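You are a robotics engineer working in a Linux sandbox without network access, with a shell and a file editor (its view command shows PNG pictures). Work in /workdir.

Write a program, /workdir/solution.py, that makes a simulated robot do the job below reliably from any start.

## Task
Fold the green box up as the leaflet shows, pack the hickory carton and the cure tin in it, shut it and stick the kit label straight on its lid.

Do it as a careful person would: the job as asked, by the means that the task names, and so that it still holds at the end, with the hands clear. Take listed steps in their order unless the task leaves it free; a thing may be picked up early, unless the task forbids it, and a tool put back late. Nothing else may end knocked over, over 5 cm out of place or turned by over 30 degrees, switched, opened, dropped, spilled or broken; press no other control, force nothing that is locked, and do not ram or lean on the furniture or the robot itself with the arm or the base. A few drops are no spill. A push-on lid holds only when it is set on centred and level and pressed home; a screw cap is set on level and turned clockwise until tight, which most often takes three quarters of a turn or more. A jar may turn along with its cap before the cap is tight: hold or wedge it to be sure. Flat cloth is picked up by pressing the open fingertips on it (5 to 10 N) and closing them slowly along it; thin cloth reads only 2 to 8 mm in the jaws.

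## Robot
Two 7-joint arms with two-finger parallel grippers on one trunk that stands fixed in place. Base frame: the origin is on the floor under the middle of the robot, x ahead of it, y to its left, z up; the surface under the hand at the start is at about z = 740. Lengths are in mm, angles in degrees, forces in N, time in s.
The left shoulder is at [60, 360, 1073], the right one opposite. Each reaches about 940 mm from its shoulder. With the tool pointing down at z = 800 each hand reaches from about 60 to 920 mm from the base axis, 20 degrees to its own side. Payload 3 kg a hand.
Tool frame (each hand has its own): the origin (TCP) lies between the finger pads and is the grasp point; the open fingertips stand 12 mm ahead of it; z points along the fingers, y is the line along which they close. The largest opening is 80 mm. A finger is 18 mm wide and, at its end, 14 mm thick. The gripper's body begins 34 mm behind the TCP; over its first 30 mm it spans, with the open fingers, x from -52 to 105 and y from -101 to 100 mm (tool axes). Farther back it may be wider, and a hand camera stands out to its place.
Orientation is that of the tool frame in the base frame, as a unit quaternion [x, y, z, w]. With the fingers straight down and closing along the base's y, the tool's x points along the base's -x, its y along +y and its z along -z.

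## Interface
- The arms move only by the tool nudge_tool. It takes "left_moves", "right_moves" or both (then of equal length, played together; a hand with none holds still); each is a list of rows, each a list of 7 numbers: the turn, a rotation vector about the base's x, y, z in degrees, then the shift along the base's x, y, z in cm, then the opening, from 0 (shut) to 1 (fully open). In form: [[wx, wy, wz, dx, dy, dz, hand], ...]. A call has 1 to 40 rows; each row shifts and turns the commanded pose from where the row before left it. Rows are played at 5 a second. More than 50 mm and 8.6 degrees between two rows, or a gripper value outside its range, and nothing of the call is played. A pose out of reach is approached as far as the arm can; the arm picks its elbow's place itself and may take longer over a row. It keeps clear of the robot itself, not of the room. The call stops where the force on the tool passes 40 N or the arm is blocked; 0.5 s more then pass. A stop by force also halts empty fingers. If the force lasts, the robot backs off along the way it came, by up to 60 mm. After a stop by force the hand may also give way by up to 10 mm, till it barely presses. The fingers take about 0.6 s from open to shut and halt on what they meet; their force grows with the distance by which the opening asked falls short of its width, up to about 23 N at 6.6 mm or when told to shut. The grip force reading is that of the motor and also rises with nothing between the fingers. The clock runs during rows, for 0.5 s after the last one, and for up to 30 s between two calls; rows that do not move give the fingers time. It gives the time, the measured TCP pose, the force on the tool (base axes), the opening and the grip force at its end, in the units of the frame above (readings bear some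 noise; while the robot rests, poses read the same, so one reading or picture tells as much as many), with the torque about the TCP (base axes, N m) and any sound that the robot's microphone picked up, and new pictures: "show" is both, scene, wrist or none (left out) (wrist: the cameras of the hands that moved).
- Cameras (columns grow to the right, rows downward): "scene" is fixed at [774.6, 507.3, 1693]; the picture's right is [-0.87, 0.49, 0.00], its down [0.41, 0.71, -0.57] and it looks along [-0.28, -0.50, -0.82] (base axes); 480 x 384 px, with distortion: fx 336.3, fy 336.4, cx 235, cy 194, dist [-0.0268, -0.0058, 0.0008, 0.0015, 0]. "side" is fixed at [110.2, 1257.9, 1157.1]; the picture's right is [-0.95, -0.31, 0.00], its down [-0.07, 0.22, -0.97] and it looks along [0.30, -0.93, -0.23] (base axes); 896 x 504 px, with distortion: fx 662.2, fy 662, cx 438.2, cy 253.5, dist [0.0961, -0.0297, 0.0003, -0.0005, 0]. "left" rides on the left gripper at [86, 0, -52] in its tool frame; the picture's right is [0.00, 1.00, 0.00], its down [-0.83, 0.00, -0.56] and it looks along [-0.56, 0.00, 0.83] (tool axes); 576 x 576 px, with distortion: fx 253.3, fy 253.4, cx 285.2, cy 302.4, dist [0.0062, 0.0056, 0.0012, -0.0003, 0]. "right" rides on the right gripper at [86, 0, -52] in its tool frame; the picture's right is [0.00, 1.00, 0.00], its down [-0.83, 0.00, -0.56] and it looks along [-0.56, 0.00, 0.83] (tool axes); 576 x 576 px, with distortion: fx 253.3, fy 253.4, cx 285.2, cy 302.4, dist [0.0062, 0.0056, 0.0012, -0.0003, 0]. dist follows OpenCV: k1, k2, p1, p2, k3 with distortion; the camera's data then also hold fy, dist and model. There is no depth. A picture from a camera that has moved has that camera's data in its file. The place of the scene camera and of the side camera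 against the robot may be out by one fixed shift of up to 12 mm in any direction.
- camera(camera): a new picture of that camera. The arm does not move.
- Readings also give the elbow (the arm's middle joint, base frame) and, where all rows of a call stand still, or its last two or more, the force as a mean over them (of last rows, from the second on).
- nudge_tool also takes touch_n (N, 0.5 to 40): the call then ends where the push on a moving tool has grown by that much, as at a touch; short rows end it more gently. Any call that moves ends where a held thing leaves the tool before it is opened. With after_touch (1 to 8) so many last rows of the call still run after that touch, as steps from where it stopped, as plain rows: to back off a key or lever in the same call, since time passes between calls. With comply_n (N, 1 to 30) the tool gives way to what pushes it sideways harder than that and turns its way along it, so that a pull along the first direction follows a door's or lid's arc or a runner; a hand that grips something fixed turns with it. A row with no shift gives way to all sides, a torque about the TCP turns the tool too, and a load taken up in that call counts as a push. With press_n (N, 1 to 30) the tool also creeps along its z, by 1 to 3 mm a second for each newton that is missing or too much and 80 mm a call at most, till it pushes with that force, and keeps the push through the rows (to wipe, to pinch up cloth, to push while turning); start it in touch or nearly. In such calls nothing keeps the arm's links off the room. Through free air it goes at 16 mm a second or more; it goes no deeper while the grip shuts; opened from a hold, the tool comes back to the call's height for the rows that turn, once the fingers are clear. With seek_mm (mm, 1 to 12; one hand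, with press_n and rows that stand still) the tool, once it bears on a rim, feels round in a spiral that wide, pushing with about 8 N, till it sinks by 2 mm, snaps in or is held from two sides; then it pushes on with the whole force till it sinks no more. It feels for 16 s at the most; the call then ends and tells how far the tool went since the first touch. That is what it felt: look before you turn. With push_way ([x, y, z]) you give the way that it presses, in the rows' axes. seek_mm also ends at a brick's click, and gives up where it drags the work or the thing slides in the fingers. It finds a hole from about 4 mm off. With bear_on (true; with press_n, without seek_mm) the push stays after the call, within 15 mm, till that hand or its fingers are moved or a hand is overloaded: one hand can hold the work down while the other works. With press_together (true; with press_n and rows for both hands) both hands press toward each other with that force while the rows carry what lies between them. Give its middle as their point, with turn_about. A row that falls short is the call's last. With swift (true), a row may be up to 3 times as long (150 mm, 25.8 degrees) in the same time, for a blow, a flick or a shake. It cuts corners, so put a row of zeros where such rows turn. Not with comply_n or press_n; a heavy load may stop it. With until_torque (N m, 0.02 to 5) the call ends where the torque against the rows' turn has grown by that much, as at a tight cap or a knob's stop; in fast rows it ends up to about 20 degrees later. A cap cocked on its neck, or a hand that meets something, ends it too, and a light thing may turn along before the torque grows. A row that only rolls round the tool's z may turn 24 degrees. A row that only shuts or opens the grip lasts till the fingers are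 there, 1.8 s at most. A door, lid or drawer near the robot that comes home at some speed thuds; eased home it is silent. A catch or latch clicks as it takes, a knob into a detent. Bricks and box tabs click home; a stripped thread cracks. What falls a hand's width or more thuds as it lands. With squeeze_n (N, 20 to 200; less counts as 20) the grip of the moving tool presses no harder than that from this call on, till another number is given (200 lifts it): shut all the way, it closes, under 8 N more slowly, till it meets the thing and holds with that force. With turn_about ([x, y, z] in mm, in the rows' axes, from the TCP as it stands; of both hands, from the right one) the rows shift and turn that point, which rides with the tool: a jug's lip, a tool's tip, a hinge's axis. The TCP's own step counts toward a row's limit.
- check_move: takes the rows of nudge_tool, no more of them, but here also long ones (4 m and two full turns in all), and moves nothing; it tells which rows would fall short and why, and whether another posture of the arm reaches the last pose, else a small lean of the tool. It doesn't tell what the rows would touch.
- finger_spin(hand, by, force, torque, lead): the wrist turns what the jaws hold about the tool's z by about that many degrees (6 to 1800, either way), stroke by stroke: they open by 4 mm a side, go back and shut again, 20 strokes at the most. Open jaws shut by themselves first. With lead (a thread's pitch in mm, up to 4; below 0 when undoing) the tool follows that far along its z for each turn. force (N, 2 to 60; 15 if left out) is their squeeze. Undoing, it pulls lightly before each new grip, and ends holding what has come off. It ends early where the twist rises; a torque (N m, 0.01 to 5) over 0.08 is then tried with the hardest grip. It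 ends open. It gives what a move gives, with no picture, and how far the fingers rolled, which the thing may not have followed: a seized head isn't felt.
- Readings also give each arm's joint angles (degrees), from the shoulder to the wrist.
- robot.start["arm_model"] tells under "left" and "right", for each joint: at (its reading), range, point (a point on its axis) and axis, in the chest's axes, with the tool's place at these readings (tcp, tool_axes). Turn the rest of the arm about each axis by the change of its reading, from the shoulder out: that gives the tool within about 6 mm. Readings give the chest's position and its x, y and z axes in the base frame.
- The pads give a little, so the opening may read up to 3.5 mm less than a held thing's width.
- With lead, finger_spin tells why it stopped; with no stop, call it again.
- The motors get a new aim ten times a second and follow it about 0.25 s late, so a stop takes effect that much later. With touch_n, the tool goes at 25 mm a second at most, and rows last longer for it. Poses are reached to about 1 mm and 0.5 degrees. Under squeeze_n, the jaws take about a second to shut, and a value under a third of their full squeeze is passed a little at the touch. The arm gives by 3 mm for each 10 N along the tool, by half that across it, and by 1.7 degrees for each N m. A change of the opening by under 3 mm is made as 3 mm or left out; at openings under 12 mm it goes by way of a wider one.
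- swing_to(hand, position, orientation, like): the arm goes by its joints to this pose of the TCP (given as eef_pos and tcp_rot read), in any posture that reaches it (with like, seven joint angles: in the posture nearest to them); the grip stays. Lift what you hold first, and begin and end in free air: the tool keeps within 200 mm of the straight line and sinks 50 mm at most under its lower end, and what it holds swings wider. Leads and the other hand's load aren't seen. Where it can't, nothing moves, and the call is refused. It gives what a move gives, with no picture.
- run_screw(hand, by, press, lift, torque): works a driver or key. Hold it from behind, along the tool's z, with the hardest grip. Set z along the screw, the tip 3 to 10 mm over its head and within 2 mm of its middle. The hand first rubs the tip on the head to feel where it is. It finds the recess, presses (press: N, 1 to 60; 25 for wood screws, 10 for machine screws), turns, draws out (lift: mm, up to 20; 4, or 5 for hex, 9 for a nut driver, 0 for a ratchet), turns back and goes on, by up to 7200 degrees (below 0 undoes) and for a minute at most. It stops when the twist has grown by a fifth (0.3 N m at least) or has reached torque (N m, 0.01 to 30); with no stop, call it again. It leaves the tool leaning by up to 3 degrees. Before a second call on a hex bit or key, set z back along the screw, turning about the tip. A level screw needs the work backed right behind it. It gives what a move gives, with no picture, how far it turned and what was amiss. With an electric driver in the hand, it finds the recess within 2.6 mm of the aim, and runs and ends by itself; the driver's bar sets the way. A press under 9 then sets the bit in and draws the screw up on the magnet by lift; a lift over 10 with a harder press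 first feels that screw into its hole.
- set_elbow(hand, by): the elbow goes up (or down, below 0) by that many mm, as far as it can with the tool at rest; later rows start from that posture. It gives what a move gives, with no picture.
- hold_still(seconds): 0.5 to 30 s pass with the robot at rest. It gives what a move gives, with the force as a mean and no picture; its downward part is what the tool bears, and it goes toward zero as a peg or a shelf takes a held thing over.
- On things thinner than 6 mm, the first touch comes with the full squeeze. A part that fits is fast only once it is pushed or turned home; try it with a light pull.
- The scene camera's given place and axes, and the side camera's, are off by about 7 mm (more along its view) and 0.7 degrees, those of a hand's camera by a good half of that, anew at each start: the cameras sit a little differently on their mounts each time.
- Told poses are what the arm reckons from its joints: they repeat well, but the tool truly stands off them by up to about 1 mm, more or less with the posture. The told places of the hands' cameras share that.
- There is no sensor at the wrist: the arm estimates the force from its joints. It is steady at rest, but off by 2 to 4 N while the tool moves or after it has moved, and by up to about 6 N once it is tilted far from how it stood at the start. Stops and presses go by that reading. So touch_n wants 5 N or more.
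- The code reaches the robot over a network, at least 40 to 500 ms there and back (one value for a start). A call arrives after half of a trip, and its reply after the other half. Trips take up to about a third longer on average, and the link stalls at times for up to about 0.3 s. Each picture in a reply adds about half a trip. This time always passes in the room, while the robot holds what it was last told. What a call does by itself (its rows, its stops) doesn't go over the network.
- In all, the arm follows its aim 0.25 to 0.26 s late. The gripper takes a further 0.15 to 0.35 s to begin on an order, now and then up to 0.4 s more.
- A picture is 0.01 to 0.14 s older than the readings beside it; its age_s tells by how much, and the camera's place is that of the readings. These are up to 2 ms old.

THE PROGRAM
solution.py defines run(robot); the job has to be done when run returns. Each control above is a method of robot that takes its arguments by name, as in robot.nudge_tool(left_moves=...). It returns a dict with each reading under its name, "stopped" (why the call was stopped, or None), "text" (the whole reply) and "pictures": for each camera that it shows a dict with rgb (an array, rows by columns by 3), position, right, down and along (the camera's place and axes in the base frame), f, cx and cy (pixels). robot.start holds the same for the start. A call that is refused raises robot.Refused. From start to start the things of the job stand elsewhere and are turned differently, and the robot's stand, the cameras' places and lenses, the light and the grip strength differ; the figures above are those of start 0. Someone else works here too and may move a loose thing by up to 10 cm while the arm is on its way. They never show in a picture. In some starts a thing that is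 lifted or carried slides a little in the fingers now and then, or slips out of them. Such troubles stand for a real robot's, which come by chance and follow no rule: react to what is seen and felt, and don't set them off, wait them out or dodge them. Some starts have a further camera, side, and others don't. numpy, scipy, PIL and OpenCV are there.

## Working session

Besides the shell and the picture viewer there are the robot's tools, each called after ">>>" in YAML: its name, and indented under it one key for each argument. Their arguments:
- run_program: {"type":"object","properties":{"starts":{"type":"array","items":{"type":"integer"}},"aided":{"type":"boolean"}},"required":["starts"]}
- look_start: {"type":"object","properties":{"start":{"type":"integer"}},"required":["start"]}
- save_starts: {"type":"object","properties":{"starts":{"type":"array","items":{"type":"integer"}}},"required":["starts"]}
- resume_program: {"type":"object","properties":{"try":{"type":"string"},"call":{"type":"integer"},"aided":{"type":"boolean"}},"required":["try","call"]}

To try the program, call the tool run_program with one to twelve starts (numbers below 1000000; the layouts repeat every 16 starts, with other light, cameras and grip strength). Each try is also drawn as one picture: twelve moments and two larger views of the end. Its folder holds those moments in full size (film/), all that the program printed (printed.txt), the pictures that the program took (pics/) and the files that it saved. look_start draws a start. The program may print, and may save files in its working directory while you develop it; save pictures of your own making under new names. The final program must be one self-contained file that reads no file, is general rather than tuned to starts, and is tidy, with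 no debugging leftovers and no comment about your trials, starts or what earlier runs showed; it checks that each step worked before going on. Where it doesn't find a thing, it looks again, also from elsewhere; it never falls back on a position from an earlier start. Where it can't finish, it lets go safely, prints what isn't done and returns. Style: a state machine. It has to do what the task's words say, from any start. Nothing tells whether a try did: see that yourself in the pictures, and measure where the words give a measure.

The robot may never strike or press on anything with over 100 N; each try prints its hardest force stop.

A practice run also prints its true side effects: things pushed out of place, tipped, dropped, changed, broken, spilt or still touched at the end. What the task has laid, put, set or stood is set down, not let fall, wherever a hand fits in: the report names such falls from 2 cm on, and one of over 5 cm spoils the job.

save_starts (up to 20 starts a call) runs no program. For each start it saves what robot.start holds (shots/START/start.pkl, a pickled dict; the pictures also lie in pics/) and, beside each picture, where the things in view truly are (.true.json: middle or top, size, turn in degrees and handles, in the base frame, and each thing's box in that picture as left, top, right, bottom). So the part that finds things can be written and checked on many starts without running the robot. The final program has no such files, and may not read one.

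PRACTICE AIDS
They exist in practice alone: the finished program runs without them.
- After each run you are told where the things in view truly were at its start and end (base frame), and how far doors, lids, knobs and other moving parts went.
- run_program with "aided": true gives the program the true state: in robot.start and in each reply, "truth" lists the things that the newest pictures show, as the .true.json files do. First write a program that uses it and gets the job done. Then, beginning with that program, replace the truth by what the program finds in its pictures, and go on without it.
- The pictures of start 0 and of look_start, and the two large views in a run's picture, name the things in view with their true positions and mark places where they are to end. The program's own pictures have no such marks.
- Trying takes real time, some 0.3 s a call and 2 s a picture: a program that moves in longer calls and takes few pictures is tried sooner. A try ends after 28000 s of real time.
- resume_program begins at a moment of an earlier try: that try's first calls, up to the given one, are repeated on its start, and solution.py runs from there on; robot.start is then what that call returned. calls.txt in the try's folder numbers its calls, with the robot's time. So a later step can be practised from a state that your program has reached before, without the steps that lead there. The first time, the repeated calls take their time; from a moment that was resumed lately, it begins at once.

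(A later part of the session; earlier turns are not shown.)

```bash
cd /workdir; cat src/d_plan.py src/e_folds.py
```

```text
# ---------------------------------------------------------------- where things go

SHOULDER = {side: vec(60, -360 * side) for side in SIDES}
WORK_YAW = -90.0                       # the front wall faces the robot
WORK_Y = {LEFT: 120.0, RIGHT: 205.0}   # where the box stands while a hand works beside that side
SHUT_Y = 50.0
MIDDLE = vec(0, 60, 0)                 # of the flat blank
CAGES = (("front", "back"), ("front", "tuck"), ("front", "wing"), ("wing", "wing"))


def in_reach(side, points):
    """Whether the hand gets to these points with its fingers down."""
    distance = np.linalg.norm(points[..., :2] - SHOULDER[side], axis=-1)
    return (distance > 310) & (distance < 785)


def hand_footprint(heading):
    """Points round the hand's body and camera, seen from above, from the middle of the fingertips."""
    points = [(x, y, 0) for x in (-31, 31) for y in (-100, -50, 0, 50, 100)] + [(-52, 0, 0), (70, 0, 0), (106, 0, 0)]
    return upright(heading).apply(points)


def finger_extent(turn, normal):
    """How far the shut fingers stand out from their middle along a level direction."""
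    return 9 * np.abs(normal @ turn.apply(X)) + 14 * np.abs(normal @ turn.apply(Y))


def slide_paths(start, goal):
    """Ways for the flat blank, as poses: over to where it can turn freely, round, and on to its goal."""
    turn = wrap(goal[2] - start[2])
    first, last = placed(start, MIDDLE) + Z * start[2], placed(goal, MIDDLE) + Z * (start[2] + turn)
    paths = []
    for nearer in (0, 25, 50, 75, 100):
        pivot = last - X * nearer
        keys = [first, pivot - Z * turn, pivot, last] if abs(turn) > 45 or nearer else [first, last]
        path = np.vstack([first] + [np.linspace(old, new, int(np.linalg.norm((new - old) / (20, 20, 5))) + 2)[1:]
                                    for old, new in zip(keys, keys[1:])])
        paths.append(path - rot(Z, path[:, 2:]).apply(MIDDLE))
    return paths


def notch(kind, side):
    """An inner corner of the blank's outline: a point and an outward normal for each of its edges."""
    edges = {"front": (((167, -80, 0), X), ((180, -66, 0), -Y)),
             "back": (((167, 80, 0), X), ((180, 66, 0), Y)),
             "wing": (((142, 126.6, 0), vec(0.073, 0.997, 0)), ((130, 153, 0), vec(0.843, -0.539, 0))),
             "tuck": (((95, 280, 0), X), ((97, 254.7, 0), vec(0.332, 0.943, 0)))}[kind]
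    return [(vec(*point) * (side, 1, 1), normal * (side, 1, 1)) for point, normal in edges]


def in_notch(edges, poses, turn, play):
    """Where the shut fingers stand in a notch of the blank at these poses, play away from both edges."""
    yaws = rot(Z, poses[:, 2:])
    normals = np.stack([yaws.apply(normal) for _, normal in edges], axis=1)
    points = np.stack([yaws.apply(point) + poses * (1, 1, 0) for point, _ in edges], axis=1)
    levels = np.sum(normals * points, axis=2) + finger_extent(turn, normals) + play
    return np.linalg.solve(normals[..., :2], levels[..., None])[..., 0] @ np.eye(2, 3)


def run_lengths(flags):
    """For each entry, how many in a row are set from there on."""
    stops = np.where(np.r_[flags, False], len(flags), np.arange(len(flags) + 1))
    return np.minimum.accumulate(stops[::-1])[:0:-1] - np.arange(len(flags))


def cages_along(path, room):
    """Cover a path with cages: a finger of each hand in two opposite notches of the blank.

    Gives, for each stretch, {side: (notch, turn)} and its poses. The last may end short of the goal.
    """
    options = []
    for (near, far), flip, order in product(CAGES, SIDES, (1, -1)):
        notches = dict(zip(SIDES, (notch(near, flip), notch(far, -flip))[::order]))
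        turns, lengths, tips = {}, {}, {}
        for side in SIDES:
            turns[side], runs = [], []
            for heading in (180, 150, 210, 120, 240, 180 + 90 * side):
                tips[side] = in_notch(notches[side], path, upright(heading), 6)
                clearance = room.clearance(tips[side][:, None] + hand_footprint(heading)).min(axis=1)
                turns[side].append(upright(heading))
                runs.append(run_lengths(in_reach(side, tips[side]) & (clearance > 5)))
            lengths[side] = np.array(runs)
        across = unit(tips[LEFT] - tips[RIGHT])[:, 1]
        length = np.min([run_lengths(across > cos(58))] + [lengths[side].max(axis=0) for side in SIDES], axis=0)
        options.append((length + 0.3 * np.maximum(across, 0) + 0.5 * (far != "wing"), notches, turns, lengths))
    stretches, first = [], 0
    while first < len(path) - 1:
        merit, notches, turns, lengths = max(options, key=lambda option: option[0][first])
        count = int(merit[first])
        if count < 2:
            break
        cage = {side: (notches[side], turns[side][np.argmax(lengths[side][:, first] >= count)]) for side in SIDES}
        stretches.append((cage, path[first:first + count]))
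        first += count - 1
    return stretches


def next_cage(paths, room):
    """The first stretch of the best of these paths; None if the hands cannot get at the blank."""
    def cost(plan):
        rank, stretches = plan
        return np.linalg.norm((stretches[-1][1][-1] - paths[rank][-1]) / (8, 8, 1)) + len(stretches) + 0.3 * rank

    plans = [(rank, stretches) for rank, path in enumerate(paths) if (stretches := cages_along(path, room))]
    return min(plans, key=cost)[1][0] if plans else None


def work_area(paths, work_x):
    """The cells that the blank, the box and the hands beside them will pass over."""
    hulls = [hull for pose in np.vstack(paths[::2]) for hull in Box.flat(pose).hulls()]
    hulls.append(block((work_x - 75, work_x + 135), (0, WORK_Y[LEFT] + 345), [0]))
    hulls.append(block((work_x - 140, work_x + 300), (0, WORK_Y[RIGHT] + 150), [0]))
    return ndimage.distance_transform_edt(~Plan.cover(hulls)) * Plan.CELL < 30


def footprint(lie, margin=0):
    return placed(lie.pose, slab(lie.size[0] + 2 * margin, lie.size[1] + 2 * margin, 0, 0))


def parking_place(lie, banned, room, edge):
    """The nearest pose at which an item is out of the way and the left hand has room; or None."""
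    grid = np.stack(np.meshgrid(Plan.xs, Plan.ys, [0.0], indexing="ij"), axis=-1)[:, :, 0]
    usable = in_reach(LEFT, grid + 20 * X) & (grid[..., 0] > edge + 75) & (grid[..., 0] < edge + 480) & (grid[..., 1] > 0)
    best = np.inf, None
    for heading in (90, 135, 180, 225):
        covered = correlate(banned.astype(np.float32), Plan.stencil([slab(*lie.size[:2], 0, 0)], heading, 80))
        spots = grid[usable & (covered < 0.5)]
        clearance = room.clearance(spots[:, None] + hand_footprint(heading)).min(axis=1)
        costs = np.linalg.norm(spots[:, :2] - lie.pose[:2], axis=1) + 10 * np.maximum(60 - clearance, 0)
        costs[clearance < 10] = np.inf
        if len(costs) and costs.min() < best[0]:
            best = costs.min(), vec(*spots[np.argmin(costs), :2], heading)
    return best[1]


# ---------------------------------------------------------------- moves on the box, in its own frame

FRONT_CREASE = vec(0, -HALF_V, CARD / 2)
BACK_CREASE = vec(0, HALF_V, CARD / 2)
LID_CREASE = BACK_CREASE + Z * WALL_HEIGHT
ROLL_V = -28.0  # where a side wall is rolled, clear of the upright lid
FLOOR_HOLD = (-40, 32), rot(X, -40) * FORWARD, 26  # spot, turn and force of the hand that pins the floor


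def lean(angle, toward=0):
    """Tips the top of the tool toward a heading."""
    return rot(rot(Z, toward).apply(Y), angle)


def ray(angle):
    """The direction at an angle over the table, from +v toward -v."""
    return vec(0, cos(angle), sin(angle))


def hold_down(arms, side, spot, turn, force):
    """Pin the card to the table with the open fingertips."""
    arms.one(side, [way((*spot, 14), turn, 80)], step=45)
    if not arms.one(side, [way((*spot, -5), turn, 80)], step=2, touch_n=5):
        raise Trouble("no card under the fingers")
    arms.press(side, force, rows=5, bear_on=True)


def pinch(arms, side, thickest=8):
    arms.one(side, [jaws(0)] * 2)
    if not 0.8 < arms.gap(side) < thickest:
        raise Trouble(f"the {HAND[side]} hand has {arms.gap(side):.1f} mm in its jaws")


def unpinch(arms, side, *shifts):
    """Open the jaws, draw the hand back and then shift it, with u counted toward its own side."""
    clear = drawn_back(arms.at(side), 45)
    arms.one(side, [jaws(45)] * 3 + [clear] + [moved(clear, side * u, v, z) for u, v, z in shifts])


def leave_front_wall(arms, side):
    unpinch(arms, side, (0, -35, 15), (150, -35, 45))


def leave_tuck(arms, side):
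    unpinch(arms, side, (200, 0, 40))


def pinch_front_wall(arms, side, angle, u=60):
    """Take the front wall from above and stand it upright. Gives the grip."""
    grip = way((u, -HALF_V, 42), lean(10) * OUTWARD, 56)
    wall = -HALF_V - 42 * cos(angle) / 2
    arms.sided(side, [way((200, -100, 240), grip.turn, 56), way((u + 15, -100, 140), grip.turn),
                      way((u, wall - 2, 85), grip.turn), way((u, wall, 42), grip.turn), grip], step=35)
    pinch(arms, side)
    return mirrored(side, grip._replace(gap=0))


def carry_box(arms, side, grip, pose):
    """Slide the pinched box to a pose, which becomes the frame."""
    arms.one(side, [moved(grip, 0, 0, 4)], step=4)
    arms.frame = pose
    arms.one(side, [moved(grip, 0, 0, 4)], step=15, angle=4)
    arms.one(side, [grip], step=2)


def prise_front_wall(arms):
    """Push a corner of the fingers against the flat wall's edge and lift the wall by friction.

    Gives the v of the wall's crease, for the blank slides a little.
    """
    turn, toe, u = rot(Z, 20) * FORWARD, vec(-9, -14, 0), 12
    arms.one(RIGHT, [way((u, -75, 8), turn, 0)], step=45)
    arms.one(RIGHT, [way((u, -75, 3.5), turn)], step=4)
    arms.press(RIGHT, 6)
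    table, crease = arms.at(RIGHT).tip[2] - CARD - 0.4, -HALF_V
    arms.one(RIGHT, [way((u, -75, 10), turn), way((u, -140, 8), turn, spot=toe)])
    hold_down(arms, LEFT, *FLOOR_HOLD)
    for _ in range(4):
        aim = crease - WALL_HEIGHT + 5
        arms.one(RIGHT, [way((u, aim - 12, table), turn, spot=toe), STILL], step=5)
        idle = arms.force(RIGHT)[1]
        for _ in range(5):
            arms.one(RIGHT, [way((u, aim, table), turn, spot=toe), STILL], step=4, loaded=True)
            push = idle - arms.force(RIGHT)[1]
            if push > 7:
                break
            aim += max(1.5, 0.7 * (8 - push))
        crease = (arms.at(RIGHT).tip + turn.apply(toe))[1] + WALL_HEIGHT
        arms.one(RIGHT, [way(vec(u, crease, table) + (crease - aim) * ray(180 - angle), turn, spot=toe)
                         for angle in (1, 2, 3, 4, 5.5, 7, *range(9, 46, 3))], step=4, loaded=True)
        if idle - arms.force(RIGHT)[1] > 3.5:
            return crease
        arms.one(RIGHT, [way((u, crease - 80, z), turn, spot=toe) for z in (45, 8)], step=15)
    raise Trouble("the front wall does not come up")


def fold_front_wall(arms, angle):
    """The left hand pins the floor; the right one bends the front wall far past upright."""
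    def behind(wall, radius):
        turn = rot(X, np.interp(wall, (40, 130), (0, 28))) * FORWARD
        spot = vec(55, crease, CARD / 2) + radius * ray(180 - wall) + CARD / 2 * ray(270 - wall)
        return way(spot, turn, 0, (-9, 0, 0))

    holder = FLOOR_HOLD[1]
    arms.both({LEFT: [way((-130, 60, 240), FORWARD, 80), way((-70, 100, 130), holder)],
               RIGHT: [way((150, -60, 240), FORWARD, 0), way((30, -90, 110), rot(Z, 20) * FORWARD)]}, step=45)
    if angle < 12:
        crease = prise_front_wall(arms)
        arms.one(RIGHT, [behind(30, 68), behind(15, 80), behind(6, 70)], step=10)
    else:
        crease = -HALF_V
        hold_down(arms, LEFT, *FLOOR_HOLD)
        arms.one(RIGHT, [behind(45, 115), behind(6, 80)], step=20)
    arms.one(RIGHT, [behind(8, 60)] + [behind(wall, 55) for wall in range(20, 133, 7)], step=10)
    for wall in (145, 151, 156, 160, 163, 166, 169, 172, 175):
        arms.one(RIGHT, [behind(wall, 55), STILL], step=10, loaded=True)
        if np.linalg.norm(arms.force(RIGHT)) > 19:
            break
    arms.one(RIGHT, [behind(wall, 55) for wall in range(130, 55, -12)] + [behind(60, 120)], step=15)
    arms.one(LEFT, [way((-60, 50, 130), holder)], step=40)


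def crease_back_wall(arms, grip):
    """The left hand pins the lid; the right one lifts the floor by the front wall, about the back crease."""
    def lifted(angle):
        return swung(swung(grip, FRONT_CREASE, X, min(0.75 * angle, 44)), BACK_CREASE, X, -angle)

    holder = lean(15, 180) * upright(180)
    arms.one(LEFT, [way((-60, 215, 110), holder, 80)], step=40)
    hold_down(arms, LEFT, (-60, 215), holder, 21)
    arms.one(RIGHT, [lifted(angle) for angle in np.linspace(0, 78, 19)[1:]], step=14, loaded=True)
    arms.one(RIGHT, [lifted(angle) for angle in range(78, 39, -6)], step=20, loaded=True)
    arms.one(LEFT, [way((-65, 215, 40), holder), way((-220, 210, 170), holder)], step=40)
    arms.one(RIGHT, [lifted(angle) for angle in range(36, -1, -6)], step=20, loaded=True)
    leave_front_wall(arms, RIGHT)


def fold_back_wall(arms, slope):
    """The right hand pins a side flap; the left one draws the lid over by its far edge."""
    def behind(angle):
        turn = rot(X, np.interp(angle, (45, 80), (10, 0))) * FORWARD
        overlap = np.interp(angle, (35, 90), (34, 24))
        spot = vec(-20, HALF_V, 0) + 252 * ray(angle) - overlap * (Z if angle < 90 else ray(angle))
        return way(spot, turn, 0, (9, 0, 0))

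    holder = lean(12) * OUTWARD
    start = moved(behind(slope), 0, 25, 0)
    arms.both({LEFT: [way((-150, 120, 330), FORWARD, 0), moved(start, 0, -10, 75)],
               RIGHT: [way((222, 0, 130), holder, 80)]}, step=45)
    hold_down(arms, RIGHT, (222, 0), holder, 20)
    arms.one(LEFT, [start, behind(slope)], step=20)
    arms.one(LEFT, [behind(angle) for angle in np.linspace(slope, 156, 24)[1:]], step=28, loaded=True)
    arms.one(LEFT, [behind(angle) for angle in range(145, 49, -8)] + [moved(behind(49), 0, 0, 110)], step=36)
    arms.one(RIGHT, [way((230, 0, 120), holder)], step=40)


def fold_back_ear(arms, side, wall):
    """One finger goes behind the ear and takes it in, past its place."""
    def behind(ear, off=0):
        tilt = wall if off else wall + min(14, 90 - wall) * cos(ear)
        spot = BACK_CREASE + WALL_U * X + rot(X, tilt).apply(42 * Y + rot(Y, -ear).apply((50, 0, -10 - off)))
        turn = lean(35, np.interp(ear, (30, 95), (0, -30))) * upright(np.interp(ear, (5, 95), (0, -90)))
        return way(spot, turn, 70, (0, -42, 0))

    start = behind(0, 14)
    arms.sided(side, [moved(start, 45, 0, 130), moved(start, 45, 0, 20), start], step=35)
    arms.sided(side, [behind(ear) for ear in range(10, 151, 10)], step=15, angle=8.5, loaded=True)
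    arms.sided(side, [behind(ear) for ear in range(135, 78, -14)] + [moved(behind(80), 25, -15, 60)], step=20)


def fold_front_ear(arms, side):
    def before(ear, off=0):
        normal = rot(Z, ear).apply(-Y)
        spot = vec(WALL_U, -HALF_V, 42) + rot(Z, ear).apply(46 * X)
        return way(spot + normal * (CARD / 2 + finger_extent(FORWARD, normal) + off), lean(12) * FORWARD, 0)

    start = before(-40, 8)
    arms.sided(side, [moved(start, 20, 0, 75), moved(start, 0, 0, 45), start], step=35)
    arms.sided(side, [before(ear) for ear in range(-30, 161, 10)], step=15, loaded=True)
    arms.sided(side, [before(ear) for ear in range(144, 79, -16)] + [moved(before(80), 30, 0, 80)], step=25)


def raise_side_flap(arms, side, grip, wall_is_loose):
    """The other hand tips the box by the front wall, so that a finger gets under the flap and creases it."""
    def under(u, v, z, tilt=40):
        return way((u, v, z), lean(tilt) * FORWARD, 80, (0, -40, 0))

    def swing(angle):
        return under(HALF_U + 118 * cos(angle), np.interp(angle, (20, 70), (-35, -5)), CARD / 2 + 118 * sin(angle),
                     np.interp(angle, (20, 90), (40, 15)))

    arms.sided(side, [under(275, -35, 130), under(275, -35, 14)], step=35)
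    tipped = swung(swung(grip, FRONT_CREASE, X, 24 * wall_is_loose), HALF_V * Y, X, -24)
    arms.one(-side, [tipped], step=15)
    arms.sided(side, [under(226, -35, 14)], step=15)
    arms.one(-side, [grip], step=10)
    arms.press(-side, 10, bear_on=True)
    arms.sided(side, [swing(angle) for angle in range(14, 95, 8)], step=20, loaded=True)
    arms.sided(side, [swing(angle) for angle in range(85, 39, -9)] + [moved(swing(40), 30, 0, 70)], step=25)


def astride_wall(u, z, tilt, gap):
    """The jaws astride a side wall, the outer finger's inner face at u."""
    return way((u, ROLL_V, z), lean(tilt) * FORWARD, gap, (0, -gap / 2, 0))


def behind_flap(u, z):
    """The back of the inner finger at (u, z)."""
    return way((u, ROLL_V, z), lean(14) * FORWARD, 42, (0, 35, 0))


def over_wall(angle):
    """Behind the inner wall where it stands at an angle over the side wall's top."""
    radius = np.interp(angle, (20, 80), (42, 48))
    return behind_flap(104 - radius * cos(angle), 68 + radius * sin(angle))


def curl_side_flap(arms, side):
    """Push the flap up with the back of a finger, and begin to roll its end over the ears."""
    def up(angle):
        return behind_flap(HALF_U + 114 * cos(angle), CARD / 2 + 114 * sin(angle))

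    arms.sided(side, [behind_flap(245, 170), behind_flap(240, 60), up(31)], step=35)
    arms.sided(side, [up(angle) for angle in range(40, 91, 10)], step=22, loaded=True)
    arms.sided(side, [over_wall(angle) for angle in (80, 70, 60, 50, 40)], step=10, loaded=True)


def gather_side_flap(arms, side):
    """Draw a flap that is curled already, but has sprung open, back over the ears."""
    arms.sided(side, [behind_flap(245, 170), behind_flap(125, 130), behind_flap(125, 90)], step=35)
    arms.sided(side, [behind_flap(118, 68), behind_flap(90, 66), behind_flap(66, 66)], step=8, loaded=True)


def seat_side_wall(arms, side):
    """Close the jaws on the curled flap and press it down. Gives True where its tabs are home."""
    def play(*keys):
        arms.sided(side, [w for key in keys for w in (astride_wall(*key), STILL)], step=6, loaded=True, giving=True)

    arms.sided(side, [over_wall(20), over_wall(12), astride_wall(112, 45, 10, 42), astride_wall(112, 34, 0, 42)],
               step=7, loaded=True)
    clicks = arms.clicks
    for outer in (110, 111.5, 108.5, 110):
        # Leaning inward, the inner finger lifts the wall, so that its tabs ride over the floor.
        play((113, 30, -8, 32), (113, 30, -10, 24), (113, 30, -10, 19), (112, 30, -8, 14))
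        play((outer + 1, 30, -4, 10), (outer, 28, 0, 10))
        if arms.gap(side) < 11:
            arms.press(side, 22, rows=8, giving=True)
            play((outer + 2, arms.at(side).tip[2] + 5, 0, 14))
            arms.press(side, 16, rows=6, giving=True)
            if arms.clicks > clicks or arms.at(side).tip[2] < 22.4:
                return True
    return False


def leave_side_wall(arms, side):
    arms.one(side, [moved(arms.at(side), 0, 0, 10)] + [jaws(28)] * 2, giving=True)
    arms.sided(side, [astride_wall(119, 100, 0, 28), way((220, -40, 170), FORWARD)])


def on_tuck(back, slope, tuck, gap, u=0):
    """Astride the tuck flap, for given angles of the back wall, the lid over the table and the tuck."""
    spot = BACK_CREASE + u * X + WALL_HEIGHT * ray(back) + LID_LENGTH * ray(slope) + 34 * ray(slope + tuck)
    return way(spot, rot(X, max(slope + tuck, 72) - 90) * OUTWARD, gap)


def hold_by_tuck(arms, side, box, back, slope, u=0):
    """Pinch the tuck, bring the back wall and the lid to the given angles and lean on them."""
    now, goal = vec(box["back"], box.lid_slope, box["tuck"]), vec(back, slope, 0)
    start = on_tuck(*now, 64, u)
    above = drawn_back(start, 50)
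    arms.sided(side, [way((220, 40, 310), OUTWARD, 64), way((u + 40, above.tip[1] - 20, 290), above.turn), above, start],
               step=35)
    pinch(arms, side)
    steps = int(np.abs(goal - now).max() / 5) + 2
    arms.sided(side, [on_tuck(*angles, 0, u) for angles in np.linspace(now, goal, steps)[1:]], step=15)
    arms.press(side, 7, bear_on=True)


def fold_wing(arms, side, slope):
    """Hook the wing, take it round to the lid's inner face and squeeze it flat there."""
    tilt = rot(X, slope - 90)

    def hooked(wing):
        radius, finger = (46, 49) if wing < 90 else (np.interp(wing, (90, 120), (32, 44)), 35)
        spot = LID_CREASE + LID_U * X + tilt.apply(rot(Z, -wing).apply((radius, CARD / 2, 76)))
        return way(spot, tilt * lean(np.interp(wing, (60, 120), (55, 74))) * OUTWARD, 70, (0, finger, 0))

    def astride(u, gap):
        return way(LID_CREASE + LID_U * X + tilt.apply((u, -2, 76)), hooked(128).turn, gap)

    start, clear = hooked(-14), way((260, 40, 280), OUTWARD)
    arms.sided(side, [clear, moved(start, 70, 0, 50), moved(start, 40, 0, 0), start], step=35, angle=8.5)
    arms.sided(side, [hooked(wing) for wing in (0, 15, 30, 45, 60, 75, 89, 100, 114, 128)], step=12, loaded=True)
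    for gap in (40, 22, 11):
        arms.sided(side, [astride(-27, gap), STILL, STILL], step=12, loaded=True)
    arms.sided(side, [astride(-27, 60), STILL, STILL, astride(20, 60), astride(80, 60)], step=12)
    arms.sided(side, [clear], step=35, angle=8.5)


def fold_tuck(arms, side, u):
    """With the tuck in the jaws, lay the lid back under it until the crease is bent past square."""
    arms.sided(side, [on_tuck(90, 88 - 66 * t, 106 * t, 0, u) for t in np.linspace(0, 1, 21)[1:]], step=20, loaded=True)
    arms.sided(side, [on_tuck(90, 22 + 43 * t, 106 - 56 * min(1, 1.3 * t), 0, u) for t in np.linspace(0, 1, 9)[1:]],
               step=20, loaded=True)


def shut_lid(arms, slope, tuck):
    """The left hand bends the tuck under and steers it in behind the front wall; the right one backs the box."""
    def driving(lid, flap, tilt, gap=None):
        corner, turn = LID_CREASE + LID_LENGTH * ray(lid), rot(X, tilt) * OUTWARD
        outer = corner + CARD / 2 * ray(lid + flap - 90)
        if gap is None:
            normal = ray(lid - 90)
            gap = (corner + CARD / 2 * normal - outer - 35 * ray(lid + flap)) @ normal / (ray(tilt) @ normal)
        extra = 14 if lid + flap < 179 + tilt else 0
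        return way(outer + (35 + extra) * ray(lid + flap), turn, gap, (0, gap / 2 + extra, 0))

    def drive(old, new, steps):
        arms.sided(LEFT, [driving(*key) for key in np.linspace(old, new, steps + 1)[1:]], step=8, loaded=True)

    def on_lid(lid, gap, tilt):
        spot = LID_CREASE + 86 * ray(lid) + CARD / 2 * ray(lid - 90)
        return way(spot, rot(X, tilt) * OUTWARD, gap, (0, -gap / 2, 0))

    backstop = rot(Y, 20) * rot(X, -32) * upright(90)
    start = driving(slope, tuck - 15, 0, 70)
    arms.one(RIGHT, [way((330, 60, 200), upright(45), 80)], step=35)
    arms.sided(LEFT, [way((200, 20, 320), OUTWARD, 70), moved(start, 0, 0, 45), start], step=35)
    drive((slope, tuck - 15, 0, 70), (slope, tuck, 0, 70), 2)
    drive((slope, tuck, 0, 70), (88, tuck + 10, 0, 70), 5)
    drive((88, tuck + 10, 0, 70), (100, 78, 0, 70), 5)
    drive((100, 80, 0, 70), (122, 88, 12, 70), 5)
    arms.one(RIGHT, [way(spot, backstop) for spot in ((190, 105, 130), (100, 105, 70), (20, 100, 42), (20, 75, 42))])
    drive((122, 88, 12, 70), (130, 95, 15, 56), 4)
    drive((130, 95, 15), (140, 115, 20), 5)
    drive((140, 115, 20), (149, 115, 25), 3)
    drive((149, 115, 25), (157, 115, 28), 3)
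    drive((157, 115, 28), (164, 110, 28), 3)
    arms.sided(LEFT, [on_lid(*key) for key in np.linspace((165, 52, 28), (167, 70, 24), 5)], step=8, loaded=True)
    arms.sided(LEFT, [on_lid(171, 70, 20), on_lid(175, 70, 16), on_lid(179, 70, 12)], step=6, loaded=True)
    arms.one(RIGHT, [way((20, 100, 45), backstop), way((190, 105, 130), backstop), way((260, 60, 220), upright(45))])
    arms.press(LEFT, 12, rows=8)
    arms.sided(LEFT, [way((0, -75, 120), OUTWARD), way((60, -75, 200), OUTWARD)], step=20)


# ---------------------------------------------------------------- moves with the label

LABEL_SPOT = vec(19, 0, WALL_HEIGHT + CARD)  # where the leaflet shows it, in the box frame


def on_overhang(v, z, gap):
    """In the label's frame: the lower finger's inner edge at (v, z), the jaws astride the end that juts out."""
    return way((0, v, z), rot(X, 25) * OUTWARD, gap, (0, gap / 2, 0))


def peel_label(arms, side):
    """Bend the label's free end up with one finger, pinch it and peel the label off its backing."""
    arms.one(side, [on_overhang(-70, 58, 56), on_overhang(-53, 58, 56)], step=10)
    arms.one(side, [on_overhang(v, z, 56) for v, z in ((-50, 60), (-46, 65), (-42, 71), (-38, 77))], step=3)
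    arms.one(side, [on_overhang(-38, 77, gap) for gap in (48, 40, 32, 24, 16, 8, 0, 0)])
    arms.one(side, [on_overhang(-34, 96, 0)], step=4)
    arms.one(side, [on_overhang(-10, 140, 0)], step=6)
    arms.one(side, [on_overhang(0, 200, 0)], step=10)


def press_on_lid(arms, side, u, v, stay=False):
    """Press with the shut fingertips on the lid, leaning back from the label's front end."""
    turn = rot(X, -20 * stay) * upright(90 - 90 * side)
    arms.one(side, [way((u, v, 95), turn, 0), way((u, v, 75), turn)], step=25)
    if not arms.one(side, [way((u, v, 58), turn)], step=3, touch_n=6):
        raise Trouble("no lid under the fingers")
    arms.press(side, 10, bear_on=stay)
    if not stay:
        arms.one(side, [way((u, v, 85), turn)], step=15)


def lay_label(arms, side, free_length):
    """Set the label's far edge on the lid, have the other hand press it there and slide out from under it."""
    turn = rot(X, 45) * upright(90 - 90 * side)
    edge = LABEL_SPOT + Y * LABEL_LENGTH / 2

    def lowered(angle, short=0):
        return way(edge + (free_length - short) * ray(180 - angle), turn, 0)

    arms.one(side, [moved(lowered(52, -2), 0, 0, 12)], step=15)
    arms.one(side, [lowered(52, -2)], step=6)
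    arms.one(side, [lowered(45), lowered(38), lowered(30, 0.5), lowered(22, 1), lowered(17, 2), lowered(12, 3)], step=4)
    arms.one(-side, [way((-side * 170, 60, 150), rot(X, -20) * upright(90 + 90 * side), 0)])
    press_on_lid(arms, -side, edge[0], 40, stay=True)
    arms.one(side, [jaws(20)] * 3)
    arms.one(side, [way((edge[0], -36, 86), turn), way((edge[0], -75, 88), turn)], step=3)
    arms.one(side, [way((edge[0], -110, 110), turn), way((side * 230, -60, 220), upright(90 - 90 * side))])
    arms.one(-side, [moved(arms.at(-side), 0, 0, 20)])
```

```bash
cd /workdir; cat src/f_job.py
```

```text
# ---------------------------------------------------------------- the job

class Job:
    """The state machine. Each state looks, hands over if its part is done, and else acts and comes again."""

    VISITS = 7

    def __init__(self, robot):
        self.arms = Arms(robot)
        self.mounts = {side: np.zeros(6) for side in SIDES}
        self.box = self.room = self.label = None
        self.edge = 0.0
        self.lies = {}
        self.packed = set()
        self.worked = []       # creases that were bent since the last look
        self.fresh = False     # nothing was touched since the last look
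        self.carrier = None    # the hand that carries an item

    def run(self, state=None):
        state, visits = state or self.survey, Counter()
        while state:
            visits[state] += 1
            if visits[state] > self.VISITS:
                print(f"Not done: gave up at the step '{state.__doc__.splitlines()[0]}' and did not go on.")
                break
            try:
                state = state()
            except Trouble as trouble:
                print(f"{state.__name__}: {trouble}")
                self.let_go()
        self.let_go()

    def let_go(self):
        """Set down what is carried, open both hands and take them up."""
        arms = self.arms
        arms.frame, self.fresh = TABLE, False
        for side in sorted(SIDES, key=lambda side: -arms.at(side).tip[2]):
            try:
                here = arms.at(side)
                if side == self.carrier and arms.gap(side) > arms.asked_gap[side] + 1:
                    arms.one(side, [moved(here, 0, 0, 5 - here.tip[2])], step=5, touch_n=6)
                    here = arms.at(side)
                if here.tip[2] < 290:
                    clear = drawn_back(here, 50)
                    arms.one(side, [jaws(arms.gap(side) + 24)] * 3 + [clear, moved(clear, 0, 0, max(0, 290 - clear.tip[2]))],
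                             step=20)
            except Trouble as trouble:
                print(f"letting go: {trouble}")
        self.carrier = None

    # ------------------------------------------------------------ looking

    def snap(self, paths):
        self.arms.both({side: path + [STILL] * 2 for side, path in paths.items()}, step=45, angle=8.4, show="wrist")
        return [View(self.arms, side, self.mounts[side]) for side in paths]

    def lookout(self, side, v=20):
        """The way to a place from which this hand's camera sees the whole box."""
        goal, here = mirrored(side, way((250, v, 360), lean(20) * OUTWARD, 80)), self.arms.at(side)
        path = []
        if here.tip[2] < 280:
            path.append(Way(vec(side * max(side * here.tip[0], 210), here.tip[1], 290)))
        if (goal.turn * here.turn.inv()).magnitude() > np.radians(130):
            path.append(way((side * 230, v, 320), FORWARD))
        return path + [goal]

    def look(self):
        """Measure the box with both hand cameras, and make its frame the arms' frame."""
        box, arms = self.box, self.arms
        if not self.fresh:
            views = []
            for v in (20, -70, 110):
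                middle = placed(box.pose, MIDDLE * (box["back"] < 30))
                arms.frame = vec(np.clip(middle[0] - 60 * (box["back"] < 30), 420, 600), np.clip(middle[1], 0, 210), WORK_YAW)
                views = self.snap({side: self.lookout(side, v) for side in SIDES})
                if follow_box(box, views, self.worked) > 0.6:
                    break
            else:
                raise Trouble("the box does not look as it should")
            for side in SIDES:
                arms.spread_elbow(side)
            self.worked, self.fresh, self.views = [], True, views
        arms.frame = box.pose.copy()
        return box

    def bend(self, creases):
        """Note what the creases should come to in the move that follows."""
        for crease, angle in creases.items():
            self.box[crease] = angle
        self.worked, self.fresh = self.worked + list(creases), False

    def bring_box(self, side, grip, x, y):
        goal = vec(x, y, WORK_YAW)
        if self.is_off(goal, 8, 2):
            self.box.state[:3] = goal
            carry_box(self.arms, side, grip, goal)
        self.fresh = False

    def stands_at(self, y):
        """Whether the box, its walls rolled, stands at its working place. If not, it is taken there."""
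        if not self.is_off(vec(self.work_x, y, WORK_YAW), 25, 6):
            return True
        self.bring_box(RIGHT, pinch_front_wall(self.arms, RIGHT, 90, 36), self.work_x, y)
        leave_front_wall(self.arms, RIGHT)
        return False

    def is_off(self, goal, distance, angle):
        pose = self.box.pose
        return np.linalg.norm(pose[:2] - goal[:2]) > distance or abs(wrap(pose[2] - goal[2])) > angle

    @property
    def flat_pose(self):
        return vec(self.edge + 165, WORK_Y[LEFT], WORK_YAW)

    @property
    def work_x(self):
        return float(np.clip(500, self.edge + 85, self.edge + 235))

    # ------------------------------------------------------------ states

    def survey(self):
        """find the things on the table"""
        self.arms.frame, views = TABLE, []
        for left, right in (((400, 300, 180), (400, -150, 180)), ((540, 330, 90), (540, -100, 120)),
                            ((540, 200, 269), (540, -200, 270))):
            views += self.snap({side: [way((x, y, 300), upright(heading), 80)]
                                for side, (x, y, heading) in zip(SIDES, (left, right))})
        self.box = find_blank(views)
        if self.box is None:
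            raise Trouble("the blank is not in sight")
        spread = np.r_[20, 20, 10, np.zeros(len(SLOT))]
        fit_edges(self.box, views, spread, (12, 8))
        if fit_edges(self.box, views, spread, mounts=list(self.mounts.values())) < 0.7:
            raise Trouble("the blank is not clearly seen")
        self.edge = find_table_edge(views)
        self.label = find_label(views, self.edge)
        self.lies = {item: find_item(item, views, self.edge) for item in ITEMS}
        if self.label is None or None in self.lies.values():
            raise Trouble("the label, the carton or the tin is not in sight")
        self.room = Room(views, self.edge, self.box.hulls() + [footprint(lie) for lie in self.lies.values()],
                         [placed(self.label.pose, FEEDER)])
        self.arms.both({LEFT: [way((500, 300, 300), upright(180))]}, step=45, angle=8.4)
        return self.clear_table

    def clear_table(self):
        """move the carton and the tin out of the way"""
        banned = work_area(slide_paths(self.box.pose, self.flat_pose), self.work_x)
        in_way = [item for item in ITEMS if (banned & Plan.cover([footprint(self.lies[item], -8)])).any()]
        if not in_way:
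            return self.place_blank
        item = max(in_way, key=lambda item: self.lies[item].pose[1])
        lie = self.locate(item)
        others = Plan.cover([footprint(self.lies[other], 45) for other in ITEMS if other != item])
        goal = parking_place(lie, banned | others, self.room, self.edge)
        if goal is None:
            raise Trouble(f"there is no room for the {item.name}")
        grip = self.pick(item, 34)
        above = way((*goal[:2], grip.tip[2] + 34), upright(goal[2]) * upright(0).inv() * ITEM_GRIP)
        self.arms.one(LEFT, [above])
        self.lies[item] = Lie(goal, lie.size)
        self.set_down(moved(above, 0, 0, -34), 80)
        self.locate(item)
        return self.clear_table

    def place_blank(self):
        """slide the blank to where it is folded"""
        arms = self.arms
        self.look()
        if not self.is_off(self.flat_pose, 20, 5) and abs(self.box.pose[0] - self.flat_pose[0]) < 10:
            return self.raise_front
        plan = next_cage(slide_paths(self.box.pose, self.flat_pose), self.room)
        if plan is None:
            raise Trouble("there is no way to get at the blank")
        cage, poses = plan

        def caged(stages):
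            return {side: [way(in_notch(edges, pose[None], turn, play)[0] + Z * z, turn, 0) for pose, z, play in stages]
                    for side, (edges, turn) in cage.items()}

        arms.frame, self.fresh = TABLE, False
        arms.both(caged([(poses[0], 150, 9), (poses[0], 14, 9)]), step=45, angle=8.4)
        arms.both(caged([(poses[0], 0.9, 9), (poses[0], 0.9, 2.5)]), step=3)
        arms.both(caged([(pose, 0.9, 2.5) for pose in poses[1:]]), step=11, loaded=True)
        self.box.state[:3] = poses[-1]
        arms.both(caged([(poses[-1], 3, 8), (poses[-1], 150, 8)]), step=40)
        return self.place_blank

    def raise_front(self):
        """fold up the front wall"""
        box = self.look()
        if box["front"] > 58:
            return self.raise_back
        if box["front"] < 12 and self.is_off(self.flat_pose, 26, 8):
            return self.place_blank
        angle = box["front"]
        self.bend({"front": 86, ("front ear", LEFT): -24, ("front ear", RIGHT): -24})
        fold_front_wall(self.arms, angle)
        return self.raise_front

    def raise_back(self):
        """fold up the back wall"""
        arms, box = self.arms, self.look()
        if box["back"] > 52:
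            return self.fold_ears
        slope = box["back"] + 0.75 * box["lid"]
        if slope < 22:
            grip, slope = pinch_front_wall(arms, RIGHT, box["front"]), 27
            self.bring_box(RIGHT, grip, min(self.work_x, self.edge + 175), WORK_Y[LEFT])
            self.bend({"back": slope})
            crease_back_wall(arms, grip)
        self.bend({"back": 64})
        fold_back_wall(arms, slope)
        return self.raise_back

    def fold_ears(self):
        """fold in the four ears"""
        arms, box = self.arms, self.look()
        for side in SIDES:
            ears = [ear for ear in ("back ear", "front ear") if box[ear, side] < 58]
            if ears:
                grip = pinch_front_wall(arms, -side, box["front"])
                self.bring_box(-side, grip, self.work_x, WORK_Y[side])
                arms.press(-side, 8, bear_on=True)
                self.bend({(ear, side): 78 for ear in ears})
                if "back ear" in ears:
                    fold_back_ear(arms, side, box["back"])
                if "front ear" in ears:
                    fold_front_ear(arms, side)
                leave_front_wall(arms, -side)
                return self.fold_ears
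        return self.roll_right

    def roll_right(self):
        """roll the right wall over its ears"""
        return self.roll_left if self.roll(RIGHT) else self.roll_right

    def roll_left(self):
        """roll the left wall over its ears"""
        return self.pack if self.roll(LEFT) else self.roll_left

    def is_rolled(self, side):
        return self.box["outer", side] > 80 and self.box["rim", side] + self.box["inner", side] > 160

    def roll(self, side):
        arms, box = self.arms, self.look()
        if self.is_rolled(side):
            return True
        first = not self.is_rolled(-side)
        if box["outer", side] < 35 or self.is_off(vec(self.work_x, WORK_Y[side], WORK_YAW), 30, 12):
            grip = pinch_front_wall(arms, -side, box["front"])
            self.bring_box(-side, grip, self.work_x, WORK_Y[side])
            if box["outer", side] < 35:
                self.bend({("outer", side): 48})
                raise_side_flap(arms, side, grip, first)
            leave_front_wall(arms, -side)
            return False
        if first:
            hold_by_tuck(arms, -side, box, 72, 86, 30)
        else:
            pinch_front_wall(arms, -side, box["front"])
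            arms.press(-side, 10, bear_on=True)
        curled = box["rim", side] + box["inner", side] > 60
        self.bend({("outer", side): 50, ("rim", side): 45, ("inner", side): 60})
        (gather_side_flap if curled else curl_side_flap)(arms, side)
        if first:
            arms.press(-side, 7, path=[mirrored(-side, on_tuck(87, 101, 0, 0, 30))], step=8, bear_on=True)
        if seat_side_wall(arms, side):
            box.state[[SLOT[name, side] for name in ("outer", "rim", "inner", "front ear", "back ear")]] = 90
            box["front"] = box["back"] = 90
            self.worked = [("outer", side)]
            if first:
                self.bend({"lid": -8})
                arms.sided(-side, [on_tuck(87, slope, 0, 0, 30) for slope in (95, 88, 81, 74, 67, 60, 67, 74)], step=20)
        leave_side_wall(arms, side)
        (leave_tuck if first else leave_front_wall)(arms, -side)
        return False

    def pack(self):
        """pack the carton and the tin"""
        arms, box = self.arms, self.look()
        for item, u in zip(ITEMS, (40, -40)):
            if item in self.packed:
                continue
            lie = self.locate(item)
            grip = self.pick(item, 95)
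            arms.frame, self.fresh = box.pose.copy(), False
            turn = lean(-np.sign(u) * 8) * FORWARD * upright(0).inv() * ITEM_GRIP
            z = grip.tip[2] + CARD + 6
            arms.one(LEFT, [way((-260, -25, 107), turn), way((u, -25, 107), turn), way((u, 0, 85), turn),
                            way((u, 5, 50), turn)])
            self.set_down(way((u, 5, z), turn), lie.size[1] + 12)
            arms.one(LEFT, [way((u, -30, 115), turn), way((-230, -30, 150), turn)])
            self.packed.add(item)
            return self.pack
        return self.fold_wings

    def fold_wings(self):
        """fold in the lid's wings"""
        arms, box = self.arms, self.look()
        sides = [side for side in SIDES if box["wing", side] < 66]
        if not sides:
            return self.fold_tuck
        side = sides[0]
        if self.stands_at(WORK_Y[side]):
            self.bend({("wing", side): 85})
            hold_by_tuck(arms, -side, box, 90, 101)
            fold_wing(arms, side, 101)
            leave_tuck(arms, -side)
        return self.fold_wings

    def fold_tuck(self):
        """crease the tuck flap"""
        arms, box = self.arms, self.look()
        if box["tuck"] > 35:
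            return self.shut
        if self.stands_at(WORK_Y[RIGHT]):
            grip = pinch_front_wall(arms, LEFT, 90, 36)
            arms.press(LEFT, 10, bear_on=True)
            hold_by_tuck(arms, RIGHT, box, 90, 88, 45)
            self.bend({"tuck": 53, "lid": -20})
            fold_tuck(arms, RIGHT, 45)
            leave_tuck(arms, RIGHT)
            self.bring_box(LEFT, grip, self.work_x, SHUT_Y)
            leave_front_wall(arms, LEFT)
        return self.fold_tuck

    def shut(self):
        """shut the lid"""
        arms, box = self.arms, self.look()
        if box.lid_slope > 174:
            return self.stick_label
        if not self.stands_at(SHUT_Y):
            return self.shut
        slope, tuck = box.lid_slope, box["tuck"]
        self.bend({"lid": 90})
        box["tuck"] = box["wing", LEFT] = box["wing", RIGHT] = 90
        shut_lid(arms, slope, tuck)
        return self.shut

    def stick_label(self):
        """stick the label on the lid"""
        arms, box = self.arms, self.look()
        side = self.face_label()
        peel_label(arms, side)
        arms.frame, self.fresh = box.pose.copy(), False
        arms.one(side, [way((side * 150, -20, 210), rot(X, 45) * upright(90 - 90 * side)),
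                        way((LABEL_SPOT[0], 0, 190), rot(X, 45) * upright(90 - 90 * side))], step=20)
        lay_label(arms, side, 89)
        for v in (2, -36):
            press_on_lid(arms, -side, LABEL_SPOT[0], v)
        return self.finish

    def finish(self):
        """check the result"""
        self.look()
        return None

    # ------------------------------------------------------------ items and label

    def face_label(self):
        """Bring a hand over the label's free end, measure the label and make its frame the arms' frame."""
        arms = self.arms
        for side in (RIGHT, LEFT):
            arms.frame = self.label.pose.copy()
            turn = rot(X, 25) * upright(90 - 90 * side)
            if arms.can_reach(side, [way((0, -60, 200), turn), way((0, -90, 70), turn), way((0, -38, 77), turn)]):
                break
        else:
            raise Trouble("the label is out of reach")
        views = self.snap({side: [way((0, -20, 230), upright(90 - 90 * side), 80)]})
        if fit_edges(self.label, views, vec(6, 6, 3, 0)) < 0.6:
            raise Trouble("the label is not clearly seen")
        arms.frame = self.label.pose.copy()
        arms.one(side, [way((0, -85, 130), turn, 56)], step=40)
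        return side

    def locate(self, item):
        """Look at an item from near by; where it is gone, look for it all over the left of the table."""
        self.arms.frame, views = TABLE, []
        x, y = self.lies[item].pose[:2]
        for spot, heading in (((np.clip(x - 20, 400, 760), np.clip(y, 200, 620), 190), 180), ((450, 300, 300), 180),
                              ((600, 330, 300), 90), ((600, 200, 300), 180), ((600, 250, 300), 260)):
            views += self.snap({LEFT: [way(spot, upright(heading), 80)]})
            lie = find_item(item, views, self.edge)
            if lie:
                self.lies[item] = lie
                return lie
        raise Trouble(f"the {item.name} is not in sight")

    def pick(self, item, lift):
        """Take an item across its width with the left hand and lift it. Gives the grip."""
        arms = self.arms
        for _ in range(3):
            pose, size = self.lies[item]
            headings = [180 + wrap(pose[2] + flip - 180) for flip in (0, 180)]
            heading = max((h for h in headings if 70 <= h <= 265),
                          key=lambda h: min(20, self.room.clearance(pose * (1, 1, 0) + hand_footprint(h)).min()) - abs(h - 180) / 100)
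            grip = way((*pose[:2], size[2] - 10), rot(Z, heading) * ITEM_GRIP, 80)
            lie = find_item(item, self.snap({LEFT: [moved(grip, 0, 0, 130), moved(grip, 0, 0, 70)]}), self.edge)
            if lie is None:
                self.locate(item)
                continue
            self.lies[item] = lie
            if np.linalg.norm(lie.pose[:2] - pose[:2]) < 8 and abs(wrap(lie.pose[2] - pose[2], 180)) < 6:
                break
        else:
            raise Trouble(f"the {item.name} does not keep still")
        arms.one(LEFT, [moved(grip, 0, 0, 18)])
        if arms.one(LEFT, [grip], step=5, touch_n=8):
            raise Trouble(f"the fingers met something beside the {item.name}")
        arms.one(LEFT, [jaws(size[1] - 6)] * 2)
        if abs(arms.gap(LEFT) - size[1] + 1.5) > 3:
            raise Trouble(f"the {item.name} is not in the jaws")
        self.carrier = LEFT
        arms.one(LEFT, [moved(grip, 0, 0, lift)._replace(gap=None)])
        return grip

    def set_down(self, place, gap):
        """Lower the carried item until it stands, at place or a little above it, and let go."""
        arms = self.arms
        arms.one(LEFT, [moved(place, 0, 0, 14)])
        arms.one(LEFT, [moved(place, 0, 0, -1)], step=4, touch_n=6)
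        arms.one(LEFT, [jaws(gap)] * 3 + [moved(place, 0, 0, 55)._replace(gap=gap)])
        self.carrier = None


ITEM_GRIP = lean(-8) * upright(0)


def run(robot):
    Job(robot).run()
```

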